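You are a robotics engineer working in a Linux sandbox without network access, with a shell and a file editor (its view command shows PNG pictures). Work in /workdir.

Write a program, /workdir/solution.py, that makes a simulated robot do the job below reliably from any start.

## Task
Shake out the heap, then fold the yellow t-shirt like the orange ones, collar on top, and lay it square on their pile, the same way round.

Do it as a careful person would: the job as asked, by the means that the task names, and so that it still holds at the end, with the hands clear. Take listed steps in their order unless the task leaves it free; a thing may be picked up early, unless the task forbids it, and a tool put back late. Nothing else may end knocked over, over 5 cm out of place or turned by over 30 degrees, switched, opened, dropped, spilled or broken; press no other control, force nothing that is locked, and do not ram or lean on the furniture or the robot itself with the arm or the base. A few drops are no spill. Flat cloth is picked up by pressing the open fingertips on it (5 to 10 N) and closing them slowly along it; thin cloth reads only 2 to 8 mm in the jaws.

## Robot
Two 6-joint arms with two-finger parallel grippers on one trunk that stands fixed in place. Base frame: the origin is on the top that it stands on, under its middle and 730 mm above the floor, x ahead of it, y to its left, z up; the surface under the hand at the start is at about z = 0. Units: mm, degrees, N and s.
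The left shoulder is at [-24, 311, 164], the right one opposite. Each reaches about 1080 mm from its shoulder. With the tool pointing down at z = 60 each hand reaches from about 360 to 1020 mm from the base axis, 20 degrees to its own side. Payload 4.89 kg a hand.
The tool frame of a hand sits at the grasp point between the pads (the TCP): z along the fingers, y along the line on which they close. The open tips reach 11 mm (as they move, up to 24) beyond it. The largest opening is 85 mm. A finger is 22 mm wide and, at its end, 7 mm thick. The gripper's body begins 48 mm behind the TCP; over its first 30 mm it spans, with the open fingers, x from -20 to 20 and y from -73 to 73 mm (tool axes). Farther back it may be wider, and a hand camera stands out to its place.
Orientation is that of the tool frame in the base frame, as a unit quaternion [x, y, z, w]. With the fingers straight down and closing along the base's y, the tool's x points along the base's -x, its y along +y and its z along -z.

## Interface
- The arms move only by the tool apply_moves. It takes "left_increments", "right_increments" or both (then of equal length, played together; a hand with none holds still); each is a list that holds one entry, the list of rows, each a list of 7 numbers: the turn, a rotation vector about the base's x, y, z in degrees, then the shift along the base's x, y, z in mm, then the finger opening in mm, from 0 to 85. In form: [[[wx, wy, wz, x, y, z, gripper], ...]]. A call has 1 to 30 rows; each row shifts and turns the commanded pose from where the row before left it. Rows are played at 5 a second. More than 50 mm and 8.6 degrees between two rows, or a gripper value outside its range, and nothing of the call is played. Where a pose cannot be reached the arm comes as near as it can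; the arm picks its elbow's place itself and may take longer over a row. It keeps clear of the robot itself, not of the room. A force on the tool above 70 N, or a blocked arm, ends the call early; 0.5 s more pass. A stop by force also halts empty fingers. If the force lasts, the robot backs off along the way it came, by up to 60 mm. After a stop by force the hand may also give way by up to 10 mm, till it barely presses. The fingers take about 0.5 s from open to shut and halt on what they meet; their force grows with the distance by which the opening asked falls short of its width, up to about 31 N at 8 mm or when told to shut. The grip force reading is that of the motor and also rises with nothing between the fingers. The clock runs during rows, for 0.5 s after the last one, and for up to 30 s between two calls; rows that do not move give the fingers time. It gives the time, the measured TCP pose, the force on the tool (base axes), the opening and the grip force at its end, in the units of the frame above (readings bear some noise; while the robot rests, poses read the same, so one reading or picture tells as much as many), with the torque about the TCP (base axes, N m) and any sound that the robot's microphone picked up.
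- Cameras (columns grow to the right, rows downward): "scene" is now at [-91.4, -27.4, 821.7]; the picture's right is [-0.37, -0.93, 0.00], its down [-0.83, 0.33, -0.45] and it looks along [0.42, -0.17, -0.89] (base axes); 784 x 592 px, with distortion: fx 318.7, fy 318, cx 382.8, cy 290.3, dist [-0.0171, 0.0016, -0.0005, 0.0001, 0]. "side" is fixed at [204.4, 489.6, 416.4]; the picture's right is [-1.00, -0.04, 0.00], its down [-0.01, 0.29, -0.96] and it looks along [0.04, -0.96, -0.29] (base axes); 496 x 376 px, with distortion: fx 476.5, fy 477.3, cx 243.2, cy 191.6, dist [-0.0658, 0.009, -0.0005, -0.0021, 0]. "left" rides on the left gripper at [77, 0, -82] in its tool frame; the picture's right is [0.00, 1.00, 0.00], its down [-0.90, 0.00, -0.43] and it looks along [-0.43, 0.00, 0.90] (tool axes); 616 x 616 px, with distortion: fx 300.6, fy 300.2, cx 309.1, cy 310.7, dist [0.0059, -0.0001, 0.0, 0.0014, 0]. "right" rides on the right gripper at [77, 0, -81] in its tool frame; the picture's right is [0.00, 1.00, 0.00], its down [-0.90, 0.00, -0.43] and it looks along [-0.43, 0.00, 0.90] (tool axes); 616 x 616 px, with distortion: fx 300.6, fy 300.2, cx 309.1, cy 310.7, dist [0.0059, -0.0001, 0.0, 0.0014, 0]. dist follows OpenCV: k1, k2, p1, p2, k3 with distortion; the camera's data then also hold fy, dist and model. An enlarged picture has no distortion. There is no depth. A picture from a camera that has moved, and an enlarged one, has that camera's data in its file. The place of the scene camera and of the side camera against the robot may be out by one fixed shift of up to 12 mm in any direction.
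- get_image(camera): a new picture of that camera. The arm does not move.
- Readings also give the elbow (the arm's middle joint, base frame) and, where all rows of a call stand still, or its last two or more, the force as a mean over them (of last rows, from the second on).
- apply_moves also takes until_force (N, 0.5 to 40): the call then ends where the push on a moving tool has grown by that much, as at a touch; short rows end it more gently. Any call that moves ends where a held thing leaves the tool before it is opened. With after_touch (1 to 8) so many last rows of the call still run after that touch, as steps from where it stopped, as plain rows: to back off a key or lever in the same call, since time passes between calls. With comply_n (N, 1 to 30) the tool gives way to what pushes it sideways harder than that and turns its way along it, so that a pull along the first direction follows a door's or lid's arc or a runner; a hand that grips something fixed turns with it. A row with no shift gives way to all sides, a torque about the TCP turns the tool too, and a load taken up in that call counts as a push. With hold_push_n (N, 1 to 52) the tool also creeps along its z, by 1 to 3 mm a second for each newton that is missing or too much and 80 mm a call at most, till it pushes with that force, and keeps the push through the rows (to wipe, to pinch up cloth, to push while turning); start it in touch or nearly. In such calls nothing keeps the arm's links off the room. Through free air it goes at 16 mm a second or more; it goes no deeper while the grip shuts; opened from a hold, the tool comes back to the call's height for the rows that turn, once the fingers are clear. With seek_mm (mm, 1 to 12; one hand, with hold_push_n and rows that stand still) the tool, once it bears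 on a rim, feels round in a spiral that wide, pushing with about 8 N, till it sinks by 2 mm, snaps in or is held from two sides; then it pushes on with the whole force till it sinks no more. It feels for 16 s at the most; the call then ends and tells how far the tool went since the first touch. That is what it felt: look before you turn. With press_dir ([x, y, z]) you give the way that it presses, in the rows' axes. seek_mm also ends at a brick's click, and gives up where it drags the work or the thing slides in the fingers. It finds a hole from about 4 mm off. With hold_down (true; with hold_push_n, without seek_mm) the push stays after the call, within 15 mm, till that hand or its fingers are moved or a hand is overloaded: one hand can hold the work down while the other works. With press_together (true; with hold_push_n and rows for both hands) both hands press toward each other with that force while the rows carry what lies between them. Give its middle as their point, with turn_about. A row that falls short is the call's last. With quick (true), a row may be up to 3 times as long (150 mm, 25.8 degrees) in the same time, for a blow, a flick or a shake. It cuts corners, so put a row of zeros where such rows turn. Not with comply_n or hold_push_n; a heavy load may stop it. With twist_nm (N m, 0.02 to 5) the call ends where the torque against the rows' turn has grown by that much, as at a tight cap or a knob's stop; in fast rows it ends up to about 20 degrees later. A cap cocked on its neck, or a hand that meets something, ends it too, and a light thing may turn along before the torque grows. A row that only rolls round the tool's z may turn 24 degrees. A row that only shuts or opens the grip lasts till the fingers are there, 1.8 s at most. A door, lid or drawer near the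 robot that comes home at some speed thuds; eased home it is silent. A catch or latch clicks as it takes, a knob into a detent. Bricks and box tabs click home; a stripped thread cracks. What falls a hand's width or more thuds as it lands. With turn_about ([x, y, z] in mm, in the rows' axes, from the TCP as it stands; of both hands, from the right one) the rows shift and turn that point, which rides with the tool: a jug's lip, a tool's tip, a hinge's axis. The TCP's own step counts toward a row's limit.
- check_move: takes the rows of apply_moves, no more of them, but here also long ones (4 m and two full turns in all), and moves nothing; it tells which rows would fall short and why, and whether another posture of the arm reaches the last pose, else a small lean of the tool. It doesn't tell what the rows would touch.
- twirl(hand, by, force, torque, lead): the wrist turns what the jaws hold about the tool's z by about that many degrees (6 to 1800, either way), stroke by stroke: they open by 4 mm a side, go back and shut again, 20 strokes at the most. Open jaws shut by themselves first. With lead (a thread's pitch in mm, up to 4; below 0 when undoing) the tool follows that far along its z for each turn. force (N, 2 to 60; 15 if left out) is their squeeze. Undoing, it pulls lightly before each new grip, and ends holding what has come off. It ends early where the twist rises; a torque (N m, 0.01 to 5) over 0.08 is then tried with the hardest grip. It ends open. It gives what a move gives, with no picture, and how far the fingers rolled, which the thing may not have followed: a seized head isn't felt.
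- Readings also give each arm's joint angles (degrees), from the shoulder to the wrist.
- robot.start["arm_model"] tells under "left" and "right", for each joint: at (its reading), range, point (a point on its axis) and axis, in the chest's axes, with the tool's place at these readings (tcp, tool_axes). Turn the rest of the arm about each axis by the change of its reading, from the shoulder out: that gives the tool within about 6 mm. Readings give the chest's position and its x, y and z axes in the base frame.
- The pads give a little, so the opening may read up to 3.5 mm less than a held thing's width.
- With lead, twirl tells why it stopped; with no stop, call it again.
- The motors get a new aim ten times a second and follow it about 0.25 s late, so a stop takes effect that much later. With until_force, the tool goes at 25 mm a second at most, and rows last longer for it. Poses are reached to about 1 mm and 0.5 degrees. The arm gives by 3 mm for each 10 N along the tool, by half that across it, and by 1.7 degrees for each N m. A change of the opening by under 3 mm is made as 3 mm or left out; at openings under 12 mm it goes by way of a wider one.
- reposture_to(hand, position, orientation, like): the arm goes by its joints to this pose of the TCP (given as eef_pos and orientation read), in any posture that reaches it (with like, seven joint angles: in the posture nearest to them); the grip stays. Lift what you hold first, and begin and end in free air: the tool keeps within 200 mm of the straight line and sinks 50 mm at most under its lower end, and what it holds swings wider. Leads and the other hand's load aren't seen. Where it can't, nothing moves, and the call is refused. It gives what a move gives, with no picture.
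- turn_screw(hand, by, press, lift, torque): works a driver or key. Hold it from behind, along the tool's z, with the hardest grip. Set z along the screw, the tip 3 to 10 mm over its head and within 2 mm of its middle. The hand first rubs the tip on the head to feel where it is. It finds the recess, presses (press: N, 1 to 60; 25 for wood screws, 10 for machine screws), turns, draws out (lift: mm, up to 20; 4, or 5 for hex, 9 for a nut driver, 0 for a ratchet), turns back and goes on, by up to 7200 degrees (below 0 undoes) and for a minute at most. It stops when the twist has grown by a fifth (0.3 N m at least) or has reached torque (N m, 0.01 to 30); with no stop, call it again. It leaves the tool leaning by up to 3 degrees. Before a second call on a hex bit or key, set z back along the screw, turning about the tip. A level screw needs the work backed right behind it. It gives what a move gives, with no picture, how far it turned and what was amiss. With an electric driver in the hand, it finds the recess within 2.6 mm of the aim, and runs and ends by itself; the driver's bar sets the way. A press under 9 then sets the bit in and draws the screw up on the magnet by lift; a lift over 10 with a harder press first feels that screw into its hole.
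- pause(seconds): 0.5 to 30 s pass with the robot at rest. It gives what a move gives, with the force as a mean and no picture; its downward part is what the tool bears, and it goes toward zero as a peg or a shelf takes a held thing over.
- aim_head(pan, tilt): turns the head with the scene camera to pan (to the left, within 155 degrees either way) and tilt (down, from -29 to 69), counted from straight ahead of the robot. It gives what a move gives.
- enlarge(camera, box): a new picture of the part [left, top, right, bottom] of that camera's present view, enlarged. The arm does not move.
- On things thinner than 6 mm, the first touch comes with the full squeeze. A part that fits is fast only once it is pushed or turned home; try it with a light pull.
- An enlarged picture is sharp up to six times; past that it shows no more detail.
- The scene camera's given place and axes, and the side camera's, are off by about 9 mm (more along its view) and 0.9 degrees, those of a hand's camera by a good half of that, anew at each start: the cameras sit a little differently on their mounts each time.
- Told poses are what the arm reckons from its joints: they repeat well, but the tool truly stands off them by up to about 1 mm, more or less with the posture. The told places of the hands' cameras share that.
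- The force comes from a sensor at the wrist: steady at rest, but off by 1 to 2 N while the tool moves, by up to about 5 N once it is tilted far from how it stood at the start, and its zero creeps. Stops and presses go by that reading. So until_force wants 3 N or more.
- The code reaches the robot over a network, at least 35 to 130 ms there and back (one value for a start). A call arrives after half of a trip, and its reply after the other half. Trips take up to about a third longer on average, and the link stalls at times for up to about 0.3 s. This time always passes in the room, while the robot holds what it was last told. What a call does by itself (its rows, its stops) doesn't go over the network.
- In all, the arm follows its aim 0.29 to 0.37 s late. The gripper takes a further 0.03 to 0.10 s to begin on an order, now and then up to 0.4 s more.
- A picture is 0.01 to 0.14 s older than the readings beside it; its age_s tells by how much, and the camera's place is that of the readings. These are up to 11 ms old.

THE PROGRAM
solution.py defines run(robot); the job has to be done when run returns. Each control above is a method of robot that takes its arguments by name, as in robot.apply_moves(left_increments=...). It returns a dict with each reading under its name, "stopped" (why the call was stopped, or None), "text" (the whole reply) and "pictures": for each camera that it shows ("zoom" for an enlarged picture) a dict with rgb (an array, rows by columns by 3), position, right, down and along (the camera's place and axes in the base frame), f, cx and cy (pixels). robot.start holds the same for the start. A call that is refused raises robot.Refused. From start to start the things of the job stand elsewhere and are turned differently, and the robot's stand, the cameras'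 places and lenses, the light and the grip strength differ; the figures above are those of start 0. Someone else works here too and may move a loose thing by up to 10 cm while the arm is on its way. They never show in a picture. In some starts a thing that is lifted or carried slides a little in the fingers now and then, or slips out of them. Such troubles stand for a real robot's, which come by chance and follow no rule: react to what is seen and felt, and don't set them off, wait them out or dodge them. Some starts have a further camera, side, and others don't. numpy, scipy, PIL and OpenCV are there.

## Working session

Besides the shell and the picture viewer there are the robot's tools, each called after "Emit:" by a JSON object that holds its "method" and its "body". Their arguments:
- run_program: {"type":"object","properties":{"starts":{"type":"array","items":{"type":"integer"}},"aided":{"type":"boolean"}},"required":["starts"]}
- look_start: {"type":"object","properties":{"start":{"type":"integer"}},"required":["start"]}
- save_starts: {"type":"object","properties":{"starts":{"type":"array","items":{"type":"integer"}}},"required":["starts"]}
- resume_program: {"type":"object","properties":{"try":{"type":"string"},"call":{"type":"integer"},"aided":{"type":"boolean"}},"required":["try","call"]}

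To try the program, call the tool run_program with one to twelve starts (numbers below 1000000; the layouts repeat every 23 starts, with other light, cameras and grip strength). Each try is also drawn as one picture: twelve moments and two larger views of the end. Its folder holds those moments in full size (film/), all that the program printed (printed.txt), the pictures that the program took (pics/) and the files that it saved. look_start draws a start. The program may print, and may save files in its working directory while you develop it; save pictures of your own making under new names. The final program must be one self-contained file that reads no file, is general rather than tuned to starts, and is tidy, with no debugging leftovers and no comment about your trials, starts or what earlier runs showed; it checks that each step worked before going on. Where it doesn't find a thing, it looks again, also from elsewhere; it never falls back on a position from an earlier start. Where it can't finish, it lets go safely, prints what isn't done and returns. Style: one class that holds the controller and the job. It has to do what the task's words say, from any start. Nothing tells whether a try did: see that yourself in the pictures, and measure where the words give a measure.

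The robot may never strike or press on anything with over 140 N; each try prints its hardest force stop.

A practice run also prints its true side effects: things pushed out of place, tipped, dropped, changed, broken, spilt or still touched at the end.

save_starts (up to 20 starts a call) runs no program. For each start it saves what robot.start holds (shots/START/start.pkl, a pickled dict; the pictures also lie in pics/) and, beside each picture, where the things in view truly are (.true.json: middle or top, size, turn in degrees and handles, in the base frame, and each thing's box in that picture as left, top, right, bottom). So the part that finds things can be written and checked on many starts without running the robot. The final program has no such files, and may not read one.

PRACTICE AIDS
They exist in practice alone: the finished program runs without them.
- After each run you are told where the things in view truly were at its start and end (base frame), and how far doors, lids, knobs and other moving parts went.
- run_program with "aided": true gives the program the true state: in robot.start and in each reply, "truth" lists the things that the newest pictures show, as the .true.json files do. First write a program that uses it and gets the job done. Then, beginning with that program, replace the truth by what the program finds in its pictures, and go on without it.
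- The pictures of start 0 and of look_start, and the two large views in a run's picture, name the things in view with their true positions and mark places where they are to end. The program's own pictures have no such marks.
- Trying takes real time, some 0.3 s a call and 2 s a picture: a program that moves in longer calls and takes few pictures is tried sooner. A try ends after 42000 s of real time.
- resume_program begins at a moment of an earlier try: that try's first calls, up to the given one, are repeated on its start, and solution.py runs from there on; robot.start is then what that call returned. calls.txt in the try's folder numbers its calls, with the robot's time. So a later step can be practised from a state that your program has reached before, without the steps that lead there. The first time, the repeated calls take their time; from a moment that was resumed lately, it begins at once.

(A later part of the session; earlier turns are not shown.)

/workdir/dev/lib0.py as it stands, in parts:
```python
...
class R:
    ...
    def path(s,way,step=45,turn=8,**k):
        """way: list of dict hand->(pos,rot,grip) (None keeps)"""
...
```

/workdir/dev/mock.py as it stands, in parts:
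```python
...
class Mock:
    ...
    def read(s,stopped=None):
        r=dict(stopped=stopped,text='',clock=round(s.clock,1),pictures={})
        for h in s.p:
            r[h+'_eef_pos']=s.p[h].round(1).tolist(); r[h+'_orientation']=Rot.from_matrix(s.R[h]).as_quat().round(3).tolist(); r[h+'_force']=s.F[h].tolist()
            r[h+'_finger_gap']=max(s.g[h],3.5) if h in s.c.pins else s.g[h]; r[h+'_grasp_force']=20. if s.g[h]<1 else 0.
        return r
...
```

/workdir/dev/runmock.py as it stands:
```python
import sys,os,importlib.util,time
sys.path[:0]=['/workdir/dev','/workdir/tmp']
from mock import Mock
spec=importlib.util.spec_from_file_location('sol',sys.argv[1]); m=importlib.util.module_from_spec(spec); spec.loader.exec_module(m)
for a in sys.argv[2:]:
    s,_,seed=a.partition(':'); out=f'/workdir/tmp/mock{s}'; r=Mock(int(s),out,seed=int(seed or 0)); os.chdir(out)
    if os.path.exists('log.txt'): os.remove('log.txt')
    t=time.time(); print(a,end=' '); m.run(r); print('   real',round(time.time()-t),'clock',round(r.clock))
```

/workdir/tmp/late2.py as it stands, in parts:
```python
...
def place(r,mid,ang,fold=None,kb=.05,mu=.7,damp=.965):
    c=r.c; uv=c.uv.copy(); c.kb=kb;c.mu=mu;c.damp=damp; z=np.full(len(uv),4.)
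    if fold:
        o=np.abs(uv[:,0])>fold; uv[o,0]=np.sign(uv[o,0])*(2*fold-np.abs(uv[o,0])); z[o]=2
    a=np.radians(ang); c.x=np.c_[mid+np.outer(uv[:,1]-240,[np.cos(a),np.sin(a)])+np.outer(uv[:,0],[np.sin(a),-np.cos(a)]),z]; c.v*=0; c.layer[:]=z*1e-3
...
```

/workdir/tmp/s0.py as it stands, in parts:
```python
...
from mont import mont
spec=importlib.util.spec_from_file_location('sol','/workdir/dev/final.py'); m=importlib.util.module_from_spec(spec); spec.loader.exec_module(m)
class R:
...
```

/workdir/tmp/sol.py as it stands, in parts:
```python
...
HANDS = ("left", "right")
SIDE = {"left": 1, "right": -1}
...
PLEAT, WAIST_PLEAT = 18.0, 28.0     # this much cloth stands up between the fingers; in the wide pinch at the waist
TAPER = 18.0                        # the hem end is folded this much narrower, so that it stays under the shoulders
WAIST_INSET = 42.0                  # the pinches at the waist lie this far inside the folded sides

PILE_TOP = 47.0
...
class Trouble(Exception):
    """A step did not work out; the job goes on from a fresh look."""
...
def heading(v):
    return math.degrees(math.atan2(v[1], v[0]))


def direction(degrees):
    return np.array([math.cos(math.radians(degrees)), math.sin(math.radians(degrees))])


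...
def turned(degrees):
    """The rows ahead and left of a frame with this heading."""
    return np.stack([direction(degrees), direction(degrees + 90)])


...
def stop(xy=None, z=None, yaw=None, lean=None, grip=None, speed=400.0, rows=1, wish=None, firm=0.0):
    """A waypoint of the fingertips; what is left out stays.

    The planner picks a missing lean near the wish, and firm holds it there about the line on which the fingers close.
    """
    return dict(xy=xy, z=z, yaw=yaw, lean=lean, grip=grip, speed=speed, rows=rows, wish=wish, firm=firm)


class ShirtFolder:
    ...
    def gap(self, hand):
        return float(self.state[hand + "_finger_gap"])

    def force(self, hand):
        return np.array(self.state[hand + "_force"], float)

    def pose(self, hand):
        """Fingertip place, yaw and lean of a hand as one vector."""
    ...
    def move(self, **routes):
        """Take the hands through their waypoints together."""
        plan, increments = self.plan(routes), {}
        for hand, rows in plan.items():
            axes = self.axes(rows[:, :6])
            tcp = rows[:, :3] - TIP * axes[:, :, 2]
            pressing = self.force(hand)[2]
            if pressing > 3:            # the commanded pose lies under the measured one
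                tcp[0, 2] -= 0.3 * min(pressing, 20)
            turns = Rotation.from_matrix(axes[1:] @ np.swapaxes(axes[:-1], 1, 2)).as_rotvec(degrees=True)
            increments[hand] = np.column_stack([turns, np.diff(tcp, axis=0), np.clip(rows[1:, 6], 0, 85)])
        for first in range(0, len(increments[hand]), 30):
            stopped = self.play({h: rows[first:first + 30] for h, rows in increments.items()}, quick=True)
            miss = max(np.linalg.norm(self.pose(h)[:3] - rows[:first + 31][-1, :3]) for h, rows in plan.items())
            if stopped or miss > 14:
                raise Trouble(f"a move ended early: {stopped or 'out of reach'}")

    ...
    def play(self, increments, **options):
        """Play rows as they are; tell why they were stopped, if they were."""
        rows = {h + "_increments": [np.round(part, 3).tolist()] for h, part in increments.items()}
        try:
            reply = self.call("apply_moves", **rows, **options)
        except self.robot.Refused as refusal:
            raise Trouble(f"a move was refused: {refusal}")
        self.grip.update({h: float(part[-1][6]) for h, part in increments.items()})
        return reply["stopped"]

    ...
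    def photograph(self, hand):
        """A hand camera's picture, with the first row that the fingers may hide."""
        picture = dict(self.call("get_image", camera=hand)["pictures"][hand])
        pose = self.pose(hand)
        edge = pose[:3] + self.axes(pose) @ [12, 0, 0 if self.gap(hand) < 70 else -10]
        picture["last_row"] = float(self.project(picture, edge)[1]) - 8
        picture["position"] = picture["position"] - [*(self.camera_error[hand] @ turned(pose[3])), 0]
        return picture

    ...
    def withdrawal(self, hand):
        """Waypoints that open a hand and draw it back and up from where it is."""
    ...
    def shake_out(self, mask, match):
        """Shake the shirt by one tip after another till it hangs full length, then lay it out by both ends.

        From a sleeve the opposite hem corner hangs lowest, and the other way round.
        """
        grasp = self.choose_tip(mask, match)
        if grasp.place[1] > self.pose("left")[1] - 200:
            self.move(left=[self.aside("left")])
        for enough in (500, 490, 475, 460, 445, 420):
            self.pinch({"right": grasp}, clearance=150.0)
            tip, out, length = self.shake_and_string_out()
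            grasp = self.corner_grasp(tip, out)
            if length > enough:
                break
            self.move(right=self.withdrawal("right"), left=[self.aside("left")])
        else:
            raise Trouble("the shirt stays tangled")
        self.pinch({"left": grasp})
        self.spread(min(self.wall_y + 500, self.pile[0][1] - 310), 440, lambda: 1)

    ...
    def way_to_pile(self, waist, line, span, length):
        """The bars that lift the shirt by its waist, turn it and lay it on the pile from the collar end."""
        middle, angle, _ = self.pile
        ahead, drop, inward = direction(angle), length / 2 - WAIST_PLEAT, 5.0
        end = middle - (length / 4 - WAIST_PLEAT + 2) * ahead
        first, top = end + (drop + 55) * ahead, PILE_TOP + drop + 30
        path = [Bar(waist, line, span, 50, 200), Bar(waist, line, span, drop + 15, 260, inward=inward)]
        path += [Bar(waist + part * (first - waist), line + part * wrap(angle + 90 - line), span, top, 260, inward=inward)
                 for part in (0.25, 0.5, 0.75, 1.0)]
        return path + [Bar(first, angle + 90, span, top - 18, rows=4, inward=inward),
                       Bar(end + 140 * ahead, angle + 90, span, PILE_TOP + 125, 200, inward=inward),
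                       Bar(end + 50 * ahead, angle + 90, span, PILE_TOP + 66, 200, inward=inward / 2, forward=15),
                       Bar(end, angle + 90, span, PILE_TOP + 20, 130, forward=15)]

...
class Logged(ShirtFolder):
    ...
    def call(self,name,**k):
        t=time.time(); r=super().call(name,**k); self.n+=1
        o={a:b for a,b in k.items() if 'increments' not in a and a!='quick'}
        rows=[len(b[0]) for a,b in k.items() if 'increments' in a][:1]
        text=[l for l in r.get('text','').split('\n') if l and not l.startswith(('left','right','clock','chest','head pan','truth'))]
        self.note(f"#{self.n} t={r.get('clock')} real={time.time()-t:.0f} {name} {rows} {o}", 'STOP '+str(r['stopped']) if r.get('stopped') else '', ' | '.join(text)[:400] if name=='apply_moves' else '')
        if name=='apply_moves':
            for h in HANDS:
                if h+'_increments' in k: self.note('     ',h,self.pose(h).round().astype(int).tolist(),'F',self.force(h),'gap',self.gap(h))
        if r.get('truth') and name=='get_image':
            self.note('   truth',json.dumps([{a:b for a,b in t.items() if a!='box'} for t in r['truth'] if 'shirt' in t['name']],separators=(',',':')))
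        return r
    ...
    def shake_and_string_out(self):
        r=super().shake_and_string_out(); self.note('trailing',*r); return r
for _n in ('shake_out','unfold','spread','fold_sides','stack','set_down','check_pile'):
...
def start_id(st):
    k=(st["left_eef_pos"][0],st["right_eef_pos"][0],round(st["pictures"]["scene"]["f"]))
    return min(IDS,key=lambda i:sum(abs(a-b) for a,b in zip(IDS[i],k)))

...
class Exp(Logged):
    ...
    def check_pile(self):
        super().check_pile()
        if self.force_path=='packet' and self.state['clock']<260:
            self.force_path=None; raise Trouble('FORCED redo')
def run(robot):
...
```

```bash
cd /workdir; python3 - <<'E'
s=open('dev/final.py').read()
s=s.replace("for enough in (500, 490, 475, 460, 445, 420):","for enough in (465, 460, 450, 440, 430, 420):")
s=s.replace("""WAIST_INSET = 42.0                  # the pinches at the waist lie this far inside the folded sides
""","""WAIST_INSET = 32.0                  # the pinches at the waist lie this far inside the folded sides
INWARD = 5.0                        # the hands lean inward by so many degrees while the halves hang, lest they flare
""")
s=s.replace("""        ahead, drop, inward = direction(angle), length / 2 - WAIST_PLEAT, 5.0
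""","""        ahead, drop, inward = direction(angle), length / 2 - WAIST_PLEAT, INWARD
""")
open('dev/final.py','w').write(s)
E
diff dev/final.py dev/final_022.py
cat > dev/w1.py <<'E'


# ---- practice harness
import time, traceback, json
class Enough(Exception): pass
VARIANTS=[(32.,5.),(22.,12.),(22.,5.),(32.,12.)]
class Exp(ShirtFolder):
    n=0; packets=0
    def note(self,*a):
        with open('log.txt','a') as f: print(*[np.round(x,2).tolist() if isinstance(x,(np.ndarray,float,np.floating)) else x for x in a],file=f)
    def call(self,name,**k):
        t=time.time(); r=super().call(name,**k); self.n+=1
        o={a:b for a,b in k.items() if 'increments' not in a and a!='quick'}
        rows=[len(b[0]) for a,b in k.items() if 'increments' in a][:1]
        text=[l for l in r.get('text','').split('\n') if l and not l.startswith(('left','right','clock','chest','head pan','truth'))]
        self.note(f"#{self.n} t={r.get('clock')} real={time.time()-t:.0f} {name} {rows} {o}", 'STOP '+str(r['stopped']) if r.get('stopped') else '', ' | '.join(text)[:400] if name=='apply_moves' else '')
        if name=='apply_moves':
            for h in HANDS:
                if h+'_increments' in k: self.note('     ',h,self.pose(h).round().astype(int).tolist(),'F',self.force(h),'gap',self.gap(h))
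        if r.get('truth') and name=='get_image':
            self.note('   truth',json.dumps([{a:b for a,b in t.items() if a!='box'} for t in r['truth'] if 'shirt' in t['name']],separators=(',',':')))
        return r
    def pic(self,c): return self.call('get_image',camera=c)['pictures'][c]
    def views(self):
        self.pic('scene')
        if 'side' in self.robot.start['pictures']: self.pic('side')
    def match_pattern(self,shirt):
        m=super().match_pattern(shirt)
        if m: self.note('match',round(m['score']),m['frame'][0].round(),round(heading(m['frame'][1][1]),1))
        return m
    def side_hold(self,*a):
        h=super().side_hold(*a); self.note('hold',h and (h.on_line,h.way,round(h.grasps['left'].turn))); return h
    def pinch(self,grasps,*a,**k):
        self.note('pinch',{h:g.place.round().tolist() for h,g in grasps.items()}); super().pinch(grasps,*a,**k)
    def hang(self,m,h):
        r=super().hang(m,h); self.note('span',r)
        if h!=560: self.pic('scene')
        return r
    def find_pile(self,p):
        r=super().find_pile(p); self.note('pile',*r); return r
    def find_walls(self,p):
        super().find_walls(p); self.note('walls',self.wall_x,self.wall_y)
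    def measure(self,*a):
        b=super().measure(*a); self.note('box',*(b or [None])); return b
    def is_neat(self,s):
        ok=bool(super().is_neat(s)); self.note('neat',ok); return ok
    def align_camera(self,h,p):
        super().align_camera(h,p); self.note('camera',h,self.camera_error[h])
    def shake_and_string_out(self):
        if self.state['clock']>285: raise Enough()
        r=super().shake_and_string_out(); self.note('trailing',*r); return r
    def shake_out(self,*a):
        if self.state['clock']>250: raise Enough()
        self.note('== shake_out',self.state['clock']); super().shake_out(*a)
    def spread(self,*a):
        if self.state['clock']>305: raise Enough()
        self.note('== spread',self.state['clock']); super().spread(*a)
    def unfold(self,*a):
        if self.state['clock']>280: raise Enough()
        self.note('== unfold',self.state['clock']); super().unfold(*a)
    def fold_sides(self,*a):
        self.note('== fold_sides',self.state['clock']); super().fold_sides(*a)
    def stack(self,strip):
        global WAIST_INSET, INWARD
        k=int(round(10*self.robot.start['right_eef_pos'][0]))
        WAIST_INSET,INWARD=VARIANTS[(k+self.packets)%4]; self.packets+=1
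        self.note('== stack',self.state['clock'],WAIST_INSET,INWARD); super().stack(strip)
    def waist_grasps(self,path):
        g=super().waist_grasps(path); self.note('waist',[int(g[h].tilts[0]) for h in HANDS]); return g
    def carry(self,path,tilts=None):
        super().carry(path,tilts)
        if tilts:
            self.views()
            if len(path)>3:
                for inward in (17-INWARD,INWARD):
                    with contextlib.suppress(NoWay):
                        super().carry([path[-1]._replace(inward=inward,rows=3)],tilts); self.note('inward',inward); self.pic('scene')
    def check_pile(self):
        self.note('== check_pile',self.state['clock'])
        try:
            poses={h:self.pose(h) for h in HANDS}; middle,angle,_=self.pile
            self.move(**{h:self.withdrawal(h) for h in HANDS}); self.note('before pat'); self.views()
            routes={}
            for h,p in poses.items():
                lean=p[4:6]; low=62+14*math.sin(math.radians(np.linalg.norm(lean))); routes[h]=[]
                for across in (45,80):
                    xy=middle+[-100,SIDE[h]*across]@turned(angle) if across>60 else p[:2]-8*direction(angle)
                    routes[h]+=[stop(xy,105,grip=14,wish=lean),stop(z=low,wish=lean,speed=150),stop(z=low,wish=lean),stop(z=105,wish=lean)]
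            self.move(**routes); self.note('after pat'); self.views()
        except Trouble as t: self.note('PAT TROUBLE',t)
        super().check_pile(); self.note('accepted')
        if self.state['clock']<225: raise Trouble('FORCED redo')
    def set_down(self):
        self.note('== set_down',self.state['clock']); self.pic('scene'); super().set_down()
def run(robot):
    f=Exp(robot)
    try:
        f.run(); print('end',f.state['clock'])
    except Enough: print('cap',f.state['clock'])
    except Exception as e:
        f.note(traceback.format_exc()); print('FAIL',f.state.get('clock'),repr(e)[:100])
E
cat dev/final.py dev/w1.py > tmp/sol.py
(for s in 0 4; do echo $s; done) | OMP_NUM_THREADS=1 OPENBLAS_NUM_THREADS=1 timeout 560 xargs -P2 -I{} python3 dev/runmock.py tmp/sol.py {} 2>&1 | grep -v Warning | tail -20; grep -c . tmp/mock0/log.txt; grep "^==\|TROUBLE\|pat\|inward\|accepted\|Error" tmp/mock0/log.txt tmp/mock4/log.txt | cut -c1-100
```

```text
47,48c47
< WAIST_INSET = 32.0                  # the pinches at the waist lie this far inside the folded sides
< INWARD = 5.0                        # the hands lean inward by so many degrees while the halves hang, lest they flare
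---
> WAIST_INSET = 42.0                  # the pinches at the waist lie this far inside the folded sides
875c874
<         for enough in (465, 460, 450, 440, 430, 420):
---
>         for enough in (500, 490, 475, 460, 445, 420):
1049c1048
<         ahead, drop, inward = direction(angle), length / 2 - WAIST_PLEAT, INWARD
---
>         ahead, drop, inward = direction(angle), length / 2 - WAIST_PLEAT, 5.0
4 cap 253.4
   real 25 clock 253
0 cap 313.3
   real 32 clock 313
604
tmp/mock0/log.txt:== shake_out 12.0
tmp/mock0/log.txt:== spread 42.9
tmp/mock0/log.txt:== spread 57.6
tmp/mock0/log.txt:== fold_sides 73.7
tmp/mock0/log.txt:== shake_out 83.5
tmp/mock0/log.txt:== spread 100.8
tmp/mock0/log.txt:== spread 115.9
tmp/mock0/log.txt:== fold_sides 131.8
tmp/mock0/log.txt:== shake_out 141.6
tmp/mock0/log.txt:== spread 159.1
tmp/mock0/log.txt:== spread 174.2
tmp/mock0/log.txt:== fold_sides 189.5
tmp/mock0/log.txt:== shake_out 199.3
tmp/mock0/log.txt:== spread 216.6
tmp/mock0/log.txt:== spread 231.9
tmp/mock0/log.txt:== spread 249.2
tmp/mock0/log.txt:== fold_sides 264.5
tmp/mock0/log.txt:== spread 279.3
tmp/mock0/log.txt:== spread 298.0
tmp/mock4/log.txt:== shake_out 12.6
tmp/mock4/log.txt:== spread 57.4
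tmp/mock4/log.txt:== spread 72.3
tmp/mock4/log.txt:== shake_out 82.8
tmp/mock4/log.txt:== spread 129.6
tmp/mock4/log.txt:== spread 144.5
tmp/mock4/log.txt:== spread 159.4
tmp/mock4/log.txt:== shake_out 168.3
tmp/mock4/log.txt:== spread 185.6
tmp/mock4/log.txt:== spread 200.5
tmp/mock4/log.txt:== fold_sides 215.8
tmp/mock4/log.txt:== unfold 225.6
tmp/mock4/log.txt:== spread 230.6
tmp/mock4/log.txt:== spread 244.7
```

```bash
cd /workdir; ls; ls dev tmp runs | head -150; wc -l dev/final.py dev/w1.py solution.py
```

```text
__pycache__
dev
pics
runs
shots
solution.py
start0
tmp
dev:
__pycache__
build.py
ctl.py
ctl_014.py
ctl_017.py
ctl_018.py
ctl_019.py
ctl_020.py
e1.py
e10.py
e11.py
e12.py
e2.py
e3.py
e4.py
e5.py
e6.py
e7.py
e8.py
e9.py
final.py
final_022.py
head.py
head_019.py
head_020.py
ids.py
job.py
job_010.py
job_014.py
job_017.py
job_018.py
job_019.py
job_020.py
job_old.py
layouts.json
lib0.py
log.py
m.sh
match.py
match_014.py
match_020.py
mock.py
runmock.py
survey.py
survey_019.py
survey_020.py
w1.py

runs:
004_start0
005_start0
005_start10
005_start12
005_start14
005_start15
005_start2
005_start3
005_start5
005_start6
005_start7
005_start8
005_start9
006_start0
006_start10
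006_start12
006_start13
006_start2
006_start22
006_start3
006_start5
006_start6
006_start7
006_start8
006_start9
007_start0
008_start0
008_start12
008_start13
008_start19
008_start2
008_start22
008_start3
008_start5
008_start6
008_start7
008_start8
008_start9
009_start0
009_start2
009_start3
009_start5
010_start0
010_start10
010_start13
010_start14
010_start17
010_start19
010_start2
010_start20
010_start3
010_start5
010_start6
010_start9
011_start20
012_start10
013_start10
014_start10
015_start0
015_start1
015_start11
015_start13
015_start5
015_start6
016_start0
016_start1
016_start11
016_start13
016_start2
016_start4
016_start5
016_start6
017_start0
017_start1
017_start11
017_start13
017_start17
017_start18
017_start2
017_start20
017_start4
017_start5
017_start6
017_start9
018_start0
018_start1
018_start11
018_start13
018_start17
018_start19
018_start2
018_start20
018_start24
018_start4
018_start5
018_start9
019_start1
019_start11
019_start13
019_start14
  1189 dev/final.py
   101 dev/w1.py
  1188 solution.py
  2478 total
```

```bash
cd /workdir; sed -n 1,420p dev/final.py
```

```text
"""Shake out the yellow t-shirt, fold it like the orange ones and lay it on their pile.

Each step begins with a look from above and does what the shirt needs next:
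  1. A heap is shaken by one tip after another and laid out by two opposite ends.
  2. A shirt that lies partly open is taken by one side, shaken and laid down face up.
  3. A shirt that lies face up is taken on one fold line and laid down with both sides folded under.
  4. That strip is lifted by its waist, so that it folds in half, and laid on the pile.
A fold that does not measure up is opened and made again.
"""
import contextlib
import itertools
import math
from collections import namedtuple

import cv2
import numpy as np
from scipy import ndimage
from scipy.spatial.transform import Rotation

HANDS = ("left", "right")
SIDE = {"left": 1, "right": -1}
OTHER = {"left": "right", "right": "left"}
DOWN = np.diag([-1.0, 1.0, -1.0])   # tool axes with the fingers down, closing along y
ROW_TIME = 0.2
OPENING = 40.0                      # of the fingers for a pinch, mm
TIP = 24.0                          # shut fingertips beyond the TCP, mm

# Arm dimensions, mm.
UPPER_ARM, FOREARM, WRIST_SIDE, WRIST_AHEAD, WRIST_TO_TCP = 425.0, 392.0, 134.0, 100.0, 242.0
ROLL = 158.0                        # the last joint is kept within so many degrees of its middle

# Top view of the table: base-frame place of its first pixel, mm per pixel, size.
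MAP_X, MAP_Y, MAP_STEP, MAP_SHAPE = 760.0, 620.0, 2.0, (480, 720)

# The flat shirt, mm: across from its middle line and along from the hem. Half of the outline and its corners.
PATTERN = np.array([(0, 0), (168, 0), (175, 286), (216, 266), (279, 352), (220, 400), (156, 436),
                    (74, 468), (60, 481), (0, 471)], float)
CORNERS = {"hem": (PATTERN[1], (0.7, -0.7)), "sleeve": (PATTERN[4], (1.0, 0.1))}     # place and way out
SUN, SUN_RADIUS = 340.0, 30.0       # the white disc of the motif, on the middle line
COLLAR, LENGTH = PATTERN[8]         # a tip of the collar
UPPER_SLEEVE = 195.0                # from the middle line to where a side is held for laying the shirt out
INSET = 18.0                        # a pinch lies this far inside a corner
HEM, REACH = PATTERN[1, 0], PATTERN[:, 0].max()    # from the middle line to a hem corner and to a sleeve's tip
PLEAT, WAIST_PLEAT = 18.0, 28.0     # this much cloth stands up between the fingers; in the wide pinch at the waist

TAPER = 18.0                        # the hem end is folded this much narrower, so that it stays under the shoulders
WAIST_INSET = 32.0                  # the pinches at the waist lie this far inside the folded sides
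INWARD = 5.0                        # the hands lean inward by so many degrees while the halves hang, lest they flare

PILE_TOP = 47.0
PILE_RIM = np.array([10.0, 8.0])    # the pile's rounded ends and sides reach this far beyond the box that is fitted
PILE_SKEW = 2.5                     # that box is turned by so many degrees from the top shirt's middle line
LOOSE, STRIP, PACKET = 4.0, 9.0, PILE_TOP + 13      # the stages of the shirt, by the height of its outline
TIME_LIMIT, REDO_LIMIT = 750.0, 450.0               # s; after the second, a shirt on the pile is left there
MOST_SETBACKS = 15

# Where to pinch, the yaws that the hand may have there (the best first), the way out to the cloth's edge,
# the hand's turn to come and the tilts it may have.
Grasp = namedtuple("Grasp", "place yaws out turn tilts", defaults=(np.zeros(2), 0.0, range(-50, 51, 10)))
# Both hands level: the middle and the heading of the line from the right one to the left one, its length and height;
# the speed and least number of rows on the way there; how much the hands should lean inward and forward.
Bar = namedtuple("Bar", "middle line span z speed rows inward forward", defaults=(400.0, 1, 0.0, 0.0))
# Masks of the shirt and of its motif in the top view, and the place of the motif's sun if all of it shows.
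Shirt = namedtuple("Shirt", "mask motif sun")
# A shoulder in the right hand and the hem in the left; whether on the fold line; toward which x the sleeve will hang.
Hold = namedtuple("Hold", "grasps on_line way")
# The box round a folded shirt, with the heading of its collar end; what juts out of its ends and sides;
# how far the collar is from its middle line.
Box = namedtuple("Box", "middle angle size jutting collar")


class Trouble(Exception):
    """A step did not work out; the job goes on from a fresh look."""


class NoWay(Trouble):
    """The planner found no free way; nothing has moved."""


def unit(v):
    v = np.asarray(v, float)
    return v / np.maximum(np.linalg.norm(v, axis=-1, keepdims=True), 1e-9)


def heading(v):
    return math.degrees(math.atan2(v[1], v[0]))


def direction(degrees):
    return np.array([math.cos(math.radians(degrees)), math.sin(math.radians(degrees))])


def wrap(degrees):
    return (degrees + 180.0) % 360.0 - 180.0


def turned(degrees):
    """The rows ahead and left of a frame with this heading."""
    return np.stack([direction(degrees), direction(degrees + 90)])


def closing_along(*headings):
    """The yaws at which the fingers close along these headings."""
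    return [wrap(line + quarter) for line in headings for quarter in (90, -90)]


def stop(xy=None, z=None, yaw=None, lean=None, grip=None, speed=400.0, rows=1, wish=None, firm=0.0):
    """A waypoint of the fingertips; what is left out stays.

    The planner picks a missing lean near the wish, and firm holds it there about the line on which the fingers close.
    """
    return dict(xy=xy, z=z, yaw=yaw, lean=lean, grip=grip, speed=speed, rows=rows, wish=wish, firm=firm)


class ShirtFolder:
    """The controller of both arms and the job. Poses are (x, y, z, yaw, lean to x, lean to y) of the fingertips."""

    def __init__(self, robot):
        self.robot = robot
        self.state = dict(robot.start)
        chest = np.array(self.state["chest position"], float)
        self.shoulder = {h: chest + self.state["arm_model"][h]["point"][0] for h in HANDS}
        self.grip = {h: 85.0 if self.gap(h) > 80 else self.gap(h) for h in HANDS}
        self.camera_error = {h: np.zeros(2) for h in HANDS}     # of what it sees on the table, at yaw 0
        self.wall_x, self.wall_y = np.inf, -np.inf
        self.obstacles = {}             # name -> (middle, radius, height)
        self.pile = None                # middle, heading of the collar end, length and width
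        self.stage = LOOSE
        self.repeats = self.refolds = self.setbacks = 0
        self.chance = np.random.default_rng(0)
        steps = np.arange(-80.0, 81.0, 10.0)
        leans = np.stack(np.meshgrid(steps, steps), -1).reshape(-1, 2)
        self.leans = leans[np.linalg.norm(leans, axis=1) <= 81]
        rows, cols = np.indices(MAP_SHAPE)
        self.map_xy = self.to_table(np.stack([cols, rows], -1))

    # ---------------------------------------------------------------- readings

    def call(self, name, **arguments):
        reply = getattr(self.robot, name)(**arguments)
        self.state.update(reply)
        return reply

    def gap(self, hand):
        return float(self.state[hand + "_finger_gap"])

    def force(self, hand):
        return np.array(self.state[hand + "_force"], float)

    def pose(self, hand):
        """Fingertip place, yaw and lean of a hand as one vector."""
        axes = Rotation.from_quat(self.state[hand + "_orientation"]).as_matrix()
        along = axes[:, 2]
        lean = unit(along[:2]) * math.degrees(math.acos(np.clip(-along[2], -1, 1)))
        flat = self.axes(np.array([0, 0, 0, 0, *lean])).T @ axes
        yaw = -math.degrees(math.atan2(flat[1, 0], flat[0, 0]))
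        tcp = np.array(self.state[hand + "_eef_pos"])
        facing = self.facing(hand, tcp - WRIST_TO_TCP * along)
        return np.array([*(tcp + TIP * along), facing + wrap(yaw - facing), *lean])

    # ---------------------------------------------------------------- arm model

    @staticmethod
    def axes(poses):
        """Tool axes for poses."""
        flat = np.radians(np.reshape(poses, (-1, 6)))
        zero = np.zeros(len(flat))
        lean = Rotation.from_rotvec(np.stack([flat[:, 5], -flat[:, 4], zero], 1))
        yaw = Rotation.from_rotvec(np.stack([zero, zero, flat[:, 3]], 1))
        return ((lean * yaw).as_matrix() @ DOWN).reshape(np.shape(poses)[:-1] + (3, 3))

    def facing(self, hand, wrist):
        """The yaw at which the last joint is in the middle of its range, with the wrist over a place."""
        out = wrist[:2] - self.shoulder[hand][:2]
        offset = math.degrees(math.asin(min(WRIST_SIDE / np.linalg.norm(out), 1)))
        return heading(out) + SIDE[hand] * offset

    def arm(self, hand, poses):
        """Balls that cover the arm at these poses, their radii, and how far the joints are from their ends."""
        mirror = np.array([1.0, -SIDE[hand], 1.0])
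        axes = self.axes(poses) * mirror[:, None]
        x, y, z = axes[..., 0], axes[..., 1], axes[..., 2]
        base, tip = self.shoulder[hand] * mirror, poses[..., :3] * mirror
        wrist = tip - (WRIST_TO_TCP + TIP) * z
        out = wrist - base
        radius = np.hypot(out[..., 0], out[..., 1])
        pan = np.arctan2(out[..., 1], out[..., 0]) - np.arcsin(WRIST_SIDE / np.maximum(radius, WRIST_SIDE + 1))
        zero = np.zeros_like(pan)
        ahead = np.stack([np.cos(pan), np.sin(pan), zero], -1)
        side = np.stack([-np.sin(pan), np.cos(pan), zero], -1)
        link = unit(np.cross(z, side))
        knee = wrist - WRIST_AHEAD * link
        far, high = ((knee - base) * ahead).sum(-1), knee[..., 2] - base[2]
        span = np.hypot(far, high)
        cosine = (UPPER_ARM ** 2 + span ** 2 - FOREARM ** 2) / (2 * UPPER_ARM * np.maximum(span, 1))
        rise = np.arctan2(high, far) + np.arccos(np.clip(cosine, -1, 1))
        elbow = base + UPPER_ARM * (np.cos(rise)[..., None] * ahead + np.sin(rise)[..., None] * [0, 0, 1])
        cuff = knee - 127 * side
        roll = np.degrees(np.arctan2((np.cross(link, -x) * z).sum(-1), -(link * x).sum(-1)))
        # From the fingers up: 0-4 the hand and its camera, 5-9 the wrist, 10-14 the forearm and the elbow,
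        # 15-16 the upper arm, 17-19 the shoulder and its foot.
        balls = [(tip - 45 * z, 28), (tip - 90 * z + 38 * y, 26), (tip - 90 * z - 38 * y, 26),
                 (tip + 77 * x - 106 * z, 24), (tip - 145 * z, 48),
                 (wrist + 55 * z, 44), (wrist - 20 * z, 50), (knee - 15 * link, 48), (knee - 64 * side, 44),
                 (cuff - 15 * side, 48), (0.75 * cuff + 0.25 * elbow, 42), (0.5 * cuff + 0.5 * elbow, 44),
                 (0.25 * cuff + 0.75 * elbow, 44), (elbow + 10 * side, 64), (elbow + 150 * side, 102),
                 (0.33 * base + 0.67 * elbow + 138 * side, 58), (0.67 * base + 0.33 * elbow + 138 * side, 58),
                 (base + 150 * side, 98), (base + 0 * side, 96), (base + 0 * side - [0, 0, 130], 82)]
        room = np.stack([UPPER_ARM + FOREARM - span, span - 135, radius - WRIST_SIDE - 10,
                         6 * (168 - np.abs(roll)), 300 * (0.9 - np.abs((z * side).sum(-1)))], -1)
        centres = np.stack([b[0] for b in balls], -2) * mirror
        return centres.astype(np.float32), np.array([b[1] for b in balls], np.float32), room

    @staticmethod
    def ball_gaps(a, a_radii, b, b_radii):
        square = (a * a).sum(-1)[..., :, None] + (b * b).sum(-1)[..., None, :] - 2 * a @ np.swapaxes(b, -1, -2)
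        gaps = np.sqrt(np.maximum(square, 0)) - a_radii[:, None] - b_radii
        return gaps.reshape(gaps.shape[:-2] + (-1,))

    def crowding(self, hand, poses, other=None):
        """Cost of poses by their nearness to walls, things, the robot and the joints' ends; and the least gap."""
        balls, radii, room = self.arm(hand, poses)
        moving, size = balls[..., :17, :], radii[:17]
        gaps = [room, self.wall_x - moving[..., 0] - size, moving[..., 1] - self.wall_y - size,
                moving[..., 1:, 2] - size[1:] + 10,
                self.ball_gaps(balls[..., :7, :], radii[:7], balls[..., 10:17, :], radii[10:17]) - 20,
                self.ball_gaps(balls[..., :10, :], radii[:10], balls[..., 17:, :], radii[17:])]
        mast = [8.0, 0.0] + np.clip(moving[..., 2:3] - 100, 0, 800) * [-0.16, 0.0]
        gaps.append(np.linalg.norm(moving[..., :2] - mast, axis=-1) - size - 22)
        for middle, radius, height in self.obstacles.values():
            beside = np.linalg.norm(moving[..., :2] - middle, axis=-1) - radius
            gaps.append(np.maximum(beside, moving[..., 2] - height) - size + 15)
        if other is not None:
            other_balls = self.arm(OTHER[hand], other)[0]
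            gaps.append(self.ball_gaps(balls[..., :15, :], radii[:15], other_balls[..., :18, :], radii[:18]) - 3)
        gaps = np.concatenate(gaps, -1)
        return (np.maximum(35 - gaps, 0) ** 2 + 10 * np.maximum(5 - gaps, 0) ** 2).sum(-1), gaps.min(-1)

    # ---------------------------------------------------------------- moving

    def timetable(self, routes):
        """Rows (pose, opening, wished lean, its weights) of the hands through their waypoints; free leans are NaN."""
        now = {h: np.array([*self.pose(h), self.grip[h], *self.pose(h)[4:6], 0.02, route[0]["firm"]])
               for h, route in routes.items()}
        table = {h: [now[h].copy()] for h in routes}
        for index in range(max(map(len, routes.values()))):
            goals, count = {}, 1
            for hand, route in routes.items():
                goal = now[hand].copy()
                point = route[index] if index < len(route) else stop(lean=None if np.isnan(goal[4]) else now[hand][4:6])
                goal[4:6], goal[7:] = np.nan, (0, 0, 0.02 if point["wish"] is None else 0.4, point["firm"])
                for key, part in (("xy", slice(0, 2)), ("z", 2), ("yaw", 3), ("lean", slice(4, 6)), ("grip", 6),
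                                  ("lean", slice(7, 9)), ("wish", slice(7, 9))):
                    if point[key] is not None:
                        goal[part] = point[key]
                change = goal - now[hand]
                count = max(count, point["rows"], math.ceil(abs(change[3]) / 20 - 0.1),
                            math.ceil(np.linalg.norm(change[:3]) / (point["speed"] * ROW_TIME) - 0.1))
                goals[hand] = goal
            for hand, goal in goals.items():
                rows = now[hand] + np.outer(np.arange(1, count + 1) / count, goal - now[hand])
                if not np.abs(goal[4:6] - now[hand][4:6]).max() < 3:
                    rows[:, 4:6] = np.nan
                rows[-1] = goal
                table[hand].extend(rows)
                now[hand] = goal
        return {h: np.array(rows) for h, rows in table.items()}

    def choose_leans(self, hand, rows, other):
        """Fill the free leans of a hand's rows with the smoothest ones that keep the arm clear."""
        free = np.isnan(rows[:, 4])
        if not free.any():
            return rows
        options = np.repeat(rows[:, None, :6], len(self.leans), 1)
        options[free, :, 4:6] = self.leans + (rows[free, None, 7:9] + 5) % 10 - 5
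        cost = np.zeros(options.shape[:2])
        cost[free] = self.crowding(hand, options[free], None if other is None else other[free, None, :6])[0]
        off = options[..., 4:6] - rows[:, None, 7:9]
        sideways = (off * np.array([direction(yaw) for yaw in rows[:, 3]])[:, None]).sum(-1)
        cost += rows[:, 9:10] * (off ** 2).sum(-1) + rows[:, 10:] * sideways ** 2
        total, came_from = cost[0], []
        for i in range(1, len(rows)):
            a, b = options[i, :, 4:6], options[i - 1, :, 4:6]
            steps = total + 0.6 * ((a * a).sum(1)[:, None] + (b * b).sum(1) - 2 * a @ b.T)
            came_from.append(steps.argmin(1))
            total = cost[i] + steps.min(1)
        picks = [int(total.argmin())]
        for back in reversed(came_from):
            picks.append(int(back[picks[-1]]))
        leans = options[np.arange(len(rows)), picks[::-1], 4:6]
        rows = rows.copy()
        rows[free, 4:6] = ndimage.convolve1d(leans, [0.25, 0.5, 0.25], axis=0, mode="nearest")[free]
        return rows

    def plan(self, routes):
        """Rows (pose and opening) for the hands that move, clear of the room and of each other."""
        table = self.timetable(routes)
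        count = len(next(iter(table.values())))
        plan = {h: None if h in table else np.tile(self.pose(h), (count, 1)) for h in HANDS}
        for hand in list(table) + list(table)[:len(table) - 1]:
            plan[hand] = self.choose_leans(hand, table[hand], plan[OTHER[hand]])
        turns = np.max([np.linalg.norm(np.diff(plan[h][:, 3:6], axis=0), axis=1) for h in table], 0)
        times = np.concatenate([[0]] + [i + np.arange(1, n + 1) / n
                                        for i, n in enumerate(np.maximum(np.ceil(turns / 23), 1))])
        plan = {h: np.stack([np.interp(times, np.arange(count), c) for c in plan[h].T[:7]], 1) for h in HANDS}
        for hand in table:
            gaps = self.crowding(hand, plan[hand][:, :6], plan[OTHER[hand]][:, :6])[1]
            if gaps.min() < min(gaps[0], 0) - 6:
                raise NoWay(f"no free way for the {hand} arm")
        return {h: plan[h] for h in table}

    def move(self, **routes):
        """Take the hands through their waypoints together."""
        plan, increments = self.plan(routes), {}
        for hand, rows in plan.items():
            axes = self.axes(rows[:, :6])
            tcp = rows[:, :3] - TIP * axes[:, :, 2]
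            pressing = self.force(hand)[2]
            if pressing > 3:            # the commanded pose lies under the measured one
                tcp[0, 2] -= 0.3 * min(pressing, 20)
            turns = Rotation.from_matrix(axes[1:] @ np.swapaxes(axes[:-1], 1, 2)).as_rotvec(degrees=True)
            increments[hand] = np.column_stack([turns, np.diff(tcp, axis=0), np.clip(rows[1:, 6], 0, 85)])
        for first in range(0, len(increments[hand]), 30):
            stopped = self.play({h: rows[first:first + 30] for h, rows in increments.items()}, quick=True)
            miss = max(np.linalg.norm(self.pose(h)[:3] - rows[:first + 31][-1, :3]) for h, rows in plan.items())
            if stopped or miss > 14:
                raise Trouble(f"a move ended early: {stopped or 'out of reach'}")

    def travel(self, routes):
        """Take empty hands through their waypoints: together, else one after the other."""
        for hands in (list(routes), list(routes)[:1], list(routes)[1:]):
            try:
                if hands:
                    self.move(**{h: routes[h] for h in hands})
                    break
            except NoWay:
                continue
        else:
            raise NoWay("no free way for the arms")
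        if len(hands) < len(routes):
            self.move(**{h: route for h, route in routes.items() if h not in hands})

    def play(self, increments, **options):
        """Play rows as they are; tell why they were stopped, if they were."""
        rows = {h + "_increments": [np.round(part, 3).tolist()] for h, part in increments.items()}
        try:
            reply = self.call("apply_moves", **rows, **options)
        except self.robot.Refused as refusal:
            raise Trouble(f"a move was refused: {refusal}")
        self.grip.update({h: float(part[-1][6]) for h, part in increments.items()})
        return reply["stopped"]

    # ---------------------------------------------------------------- seeing

    @staticmethod
    def to_table(pixels):
        pixels = np.asarray(pixels, float)
        return np.stack([MAP_X - MAP_STEP * pixels[..., 1], MAP_Y - MAP_STEP * pixels[..., 0]], -1)

    @staticmethod
    def to_map(points):
        points = np.asarray(points, float)
        return np.stack([MAP_Y - points[..., 1], MAP_X - points[..., 0]], -1) / MAP_STEP

    @staticmethod
    def project(picture, points):
        """Columns and rows of base-frame points in a picture."""
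        rays = np.asarray(points, np.float32) - picture["position"].astype(np.float32)
        rays = rays @ np.stack([picture["right"], picture["down"], picture["along"]], 1).astype(np.float32)
        depth = np.maximum(rays[..., 2], 1)
        x, y = np.clip(rays[..., 0] / depth, -2, 2), np.clip(rays[..., 1] / depth, -2, 2)
        k1, k2, p1, p2, _ = map(float, picture.get("dist", np.zeros(5)))
        r2 = x * x + y * y
        gain = 1 + k1 * r2 + k2 * r2 * r2
        u = x * gain + 2 * p1 * x * y + p2 * (r2 + 2 * x * x)
        v = y * gain + 2 * p2 * x * y + p1 * (r2 + 2 * y * y)
        return picture["f"] * u + picture["cx"], picture.get("fy", picture["f"]) * v + picture["cy"]

    def photograph(self, hand):
        """A hand camera's picture, with the first row that the fingers may hide."""
        picture = dict(self.call("get_image", camera=hand)["pictures"][hand])
        pose = self.pose(hand)
        edge = pose[:3] + self.axes(pose) @ [12, 0, 0 if self.gap(hand) < 70 else -10]
        picture["last_row"] = float(self.project(picture, edge)[1]) - 8
        picture["position"] = picture["position"] - [*(self.camera_error[hand] @ turned(pose[3])), 0]
        return picture

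    def top_view(self, picture, height=0.0):
        """Log colours of the plane at this height, seen from above, and where they are known."""
        u, v = self.project(picture, np.dstack([self.map_xy, np.full(MAP_SHAPE, height)]))
        rows, cols = picture["rgb"].shape[:2]
        known = (u > 1) & (u < cols - 2) & (v > 1) & (v < min(rows - 2, picture.get("last_row", rows)))
        rgb = cv2.GaussianBlur(picture["rgb"].astype(np.float32), (0, 0), 0.6)
        return np.log(cv2.remap(rgb, u, v, cv2.INTER_LINEAR) + 6), known

    def on_table(self, margin=0.0):
        return (self.map_xy[..., 0] < self.wall_x - margin) & (self.map_xy[..., 1] > self.wall_y + margin)

    def colours(self, picture, height=0.0):
        """Masks of the colours in a top view, told apart against the colour of the table."""
        logs, known = self.top_view(picture, height)
        red, blue = logs[..., 0] - logs[..., 1], logs[..., 1] - logs[..., 2]
        hue, light = blue - 1.5 * red, logs[..., 1]
        known &= self.on_table(-4)
        wood = known & (hue < 0.1) & (red > 0.1) & (red < 0.42) & (self.map_xy[..., 0] > 100)
        if wood.sum() < 500:
            raise Trouble("the table is not in view")
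        red, blue, hue, light = (c - np.median(c[wood][::7]) for c in (red, blue, hue, light))
        return dict(known=known, light=light,
                    yellow=known & (hue > 0.27) & (blue > 0.1) & (red > -0.32) & (light > -0.7),
                    green=known & (hue > 0.35) & (red <= -0.32) & (blue > -0.2) & (light > -0.7),
                    white=known & (light > 0.35) & (red < -0.15) & (blue <= 0.1),
                    orange=known & (red > 0.08) & (blue > 0.05) & (hue < 0.1) & (light + red > 0.3),
                    reddish=known & (red > 0.1) & (light > -0.9),
                    blue=known & (red < -0.36) & (blue < -0.42))

    @staticmethod
    def largest(mask):
        count, labels, stats, _ = cv2.connectedComponentsWithStats(mask.astype(np.uint8), connectivity=4)
        return labels == 1 + np.argmax(stats[1:, cv2.CC_STAT_AREA]) if count > 1 else np.zeros_like(mask)
```

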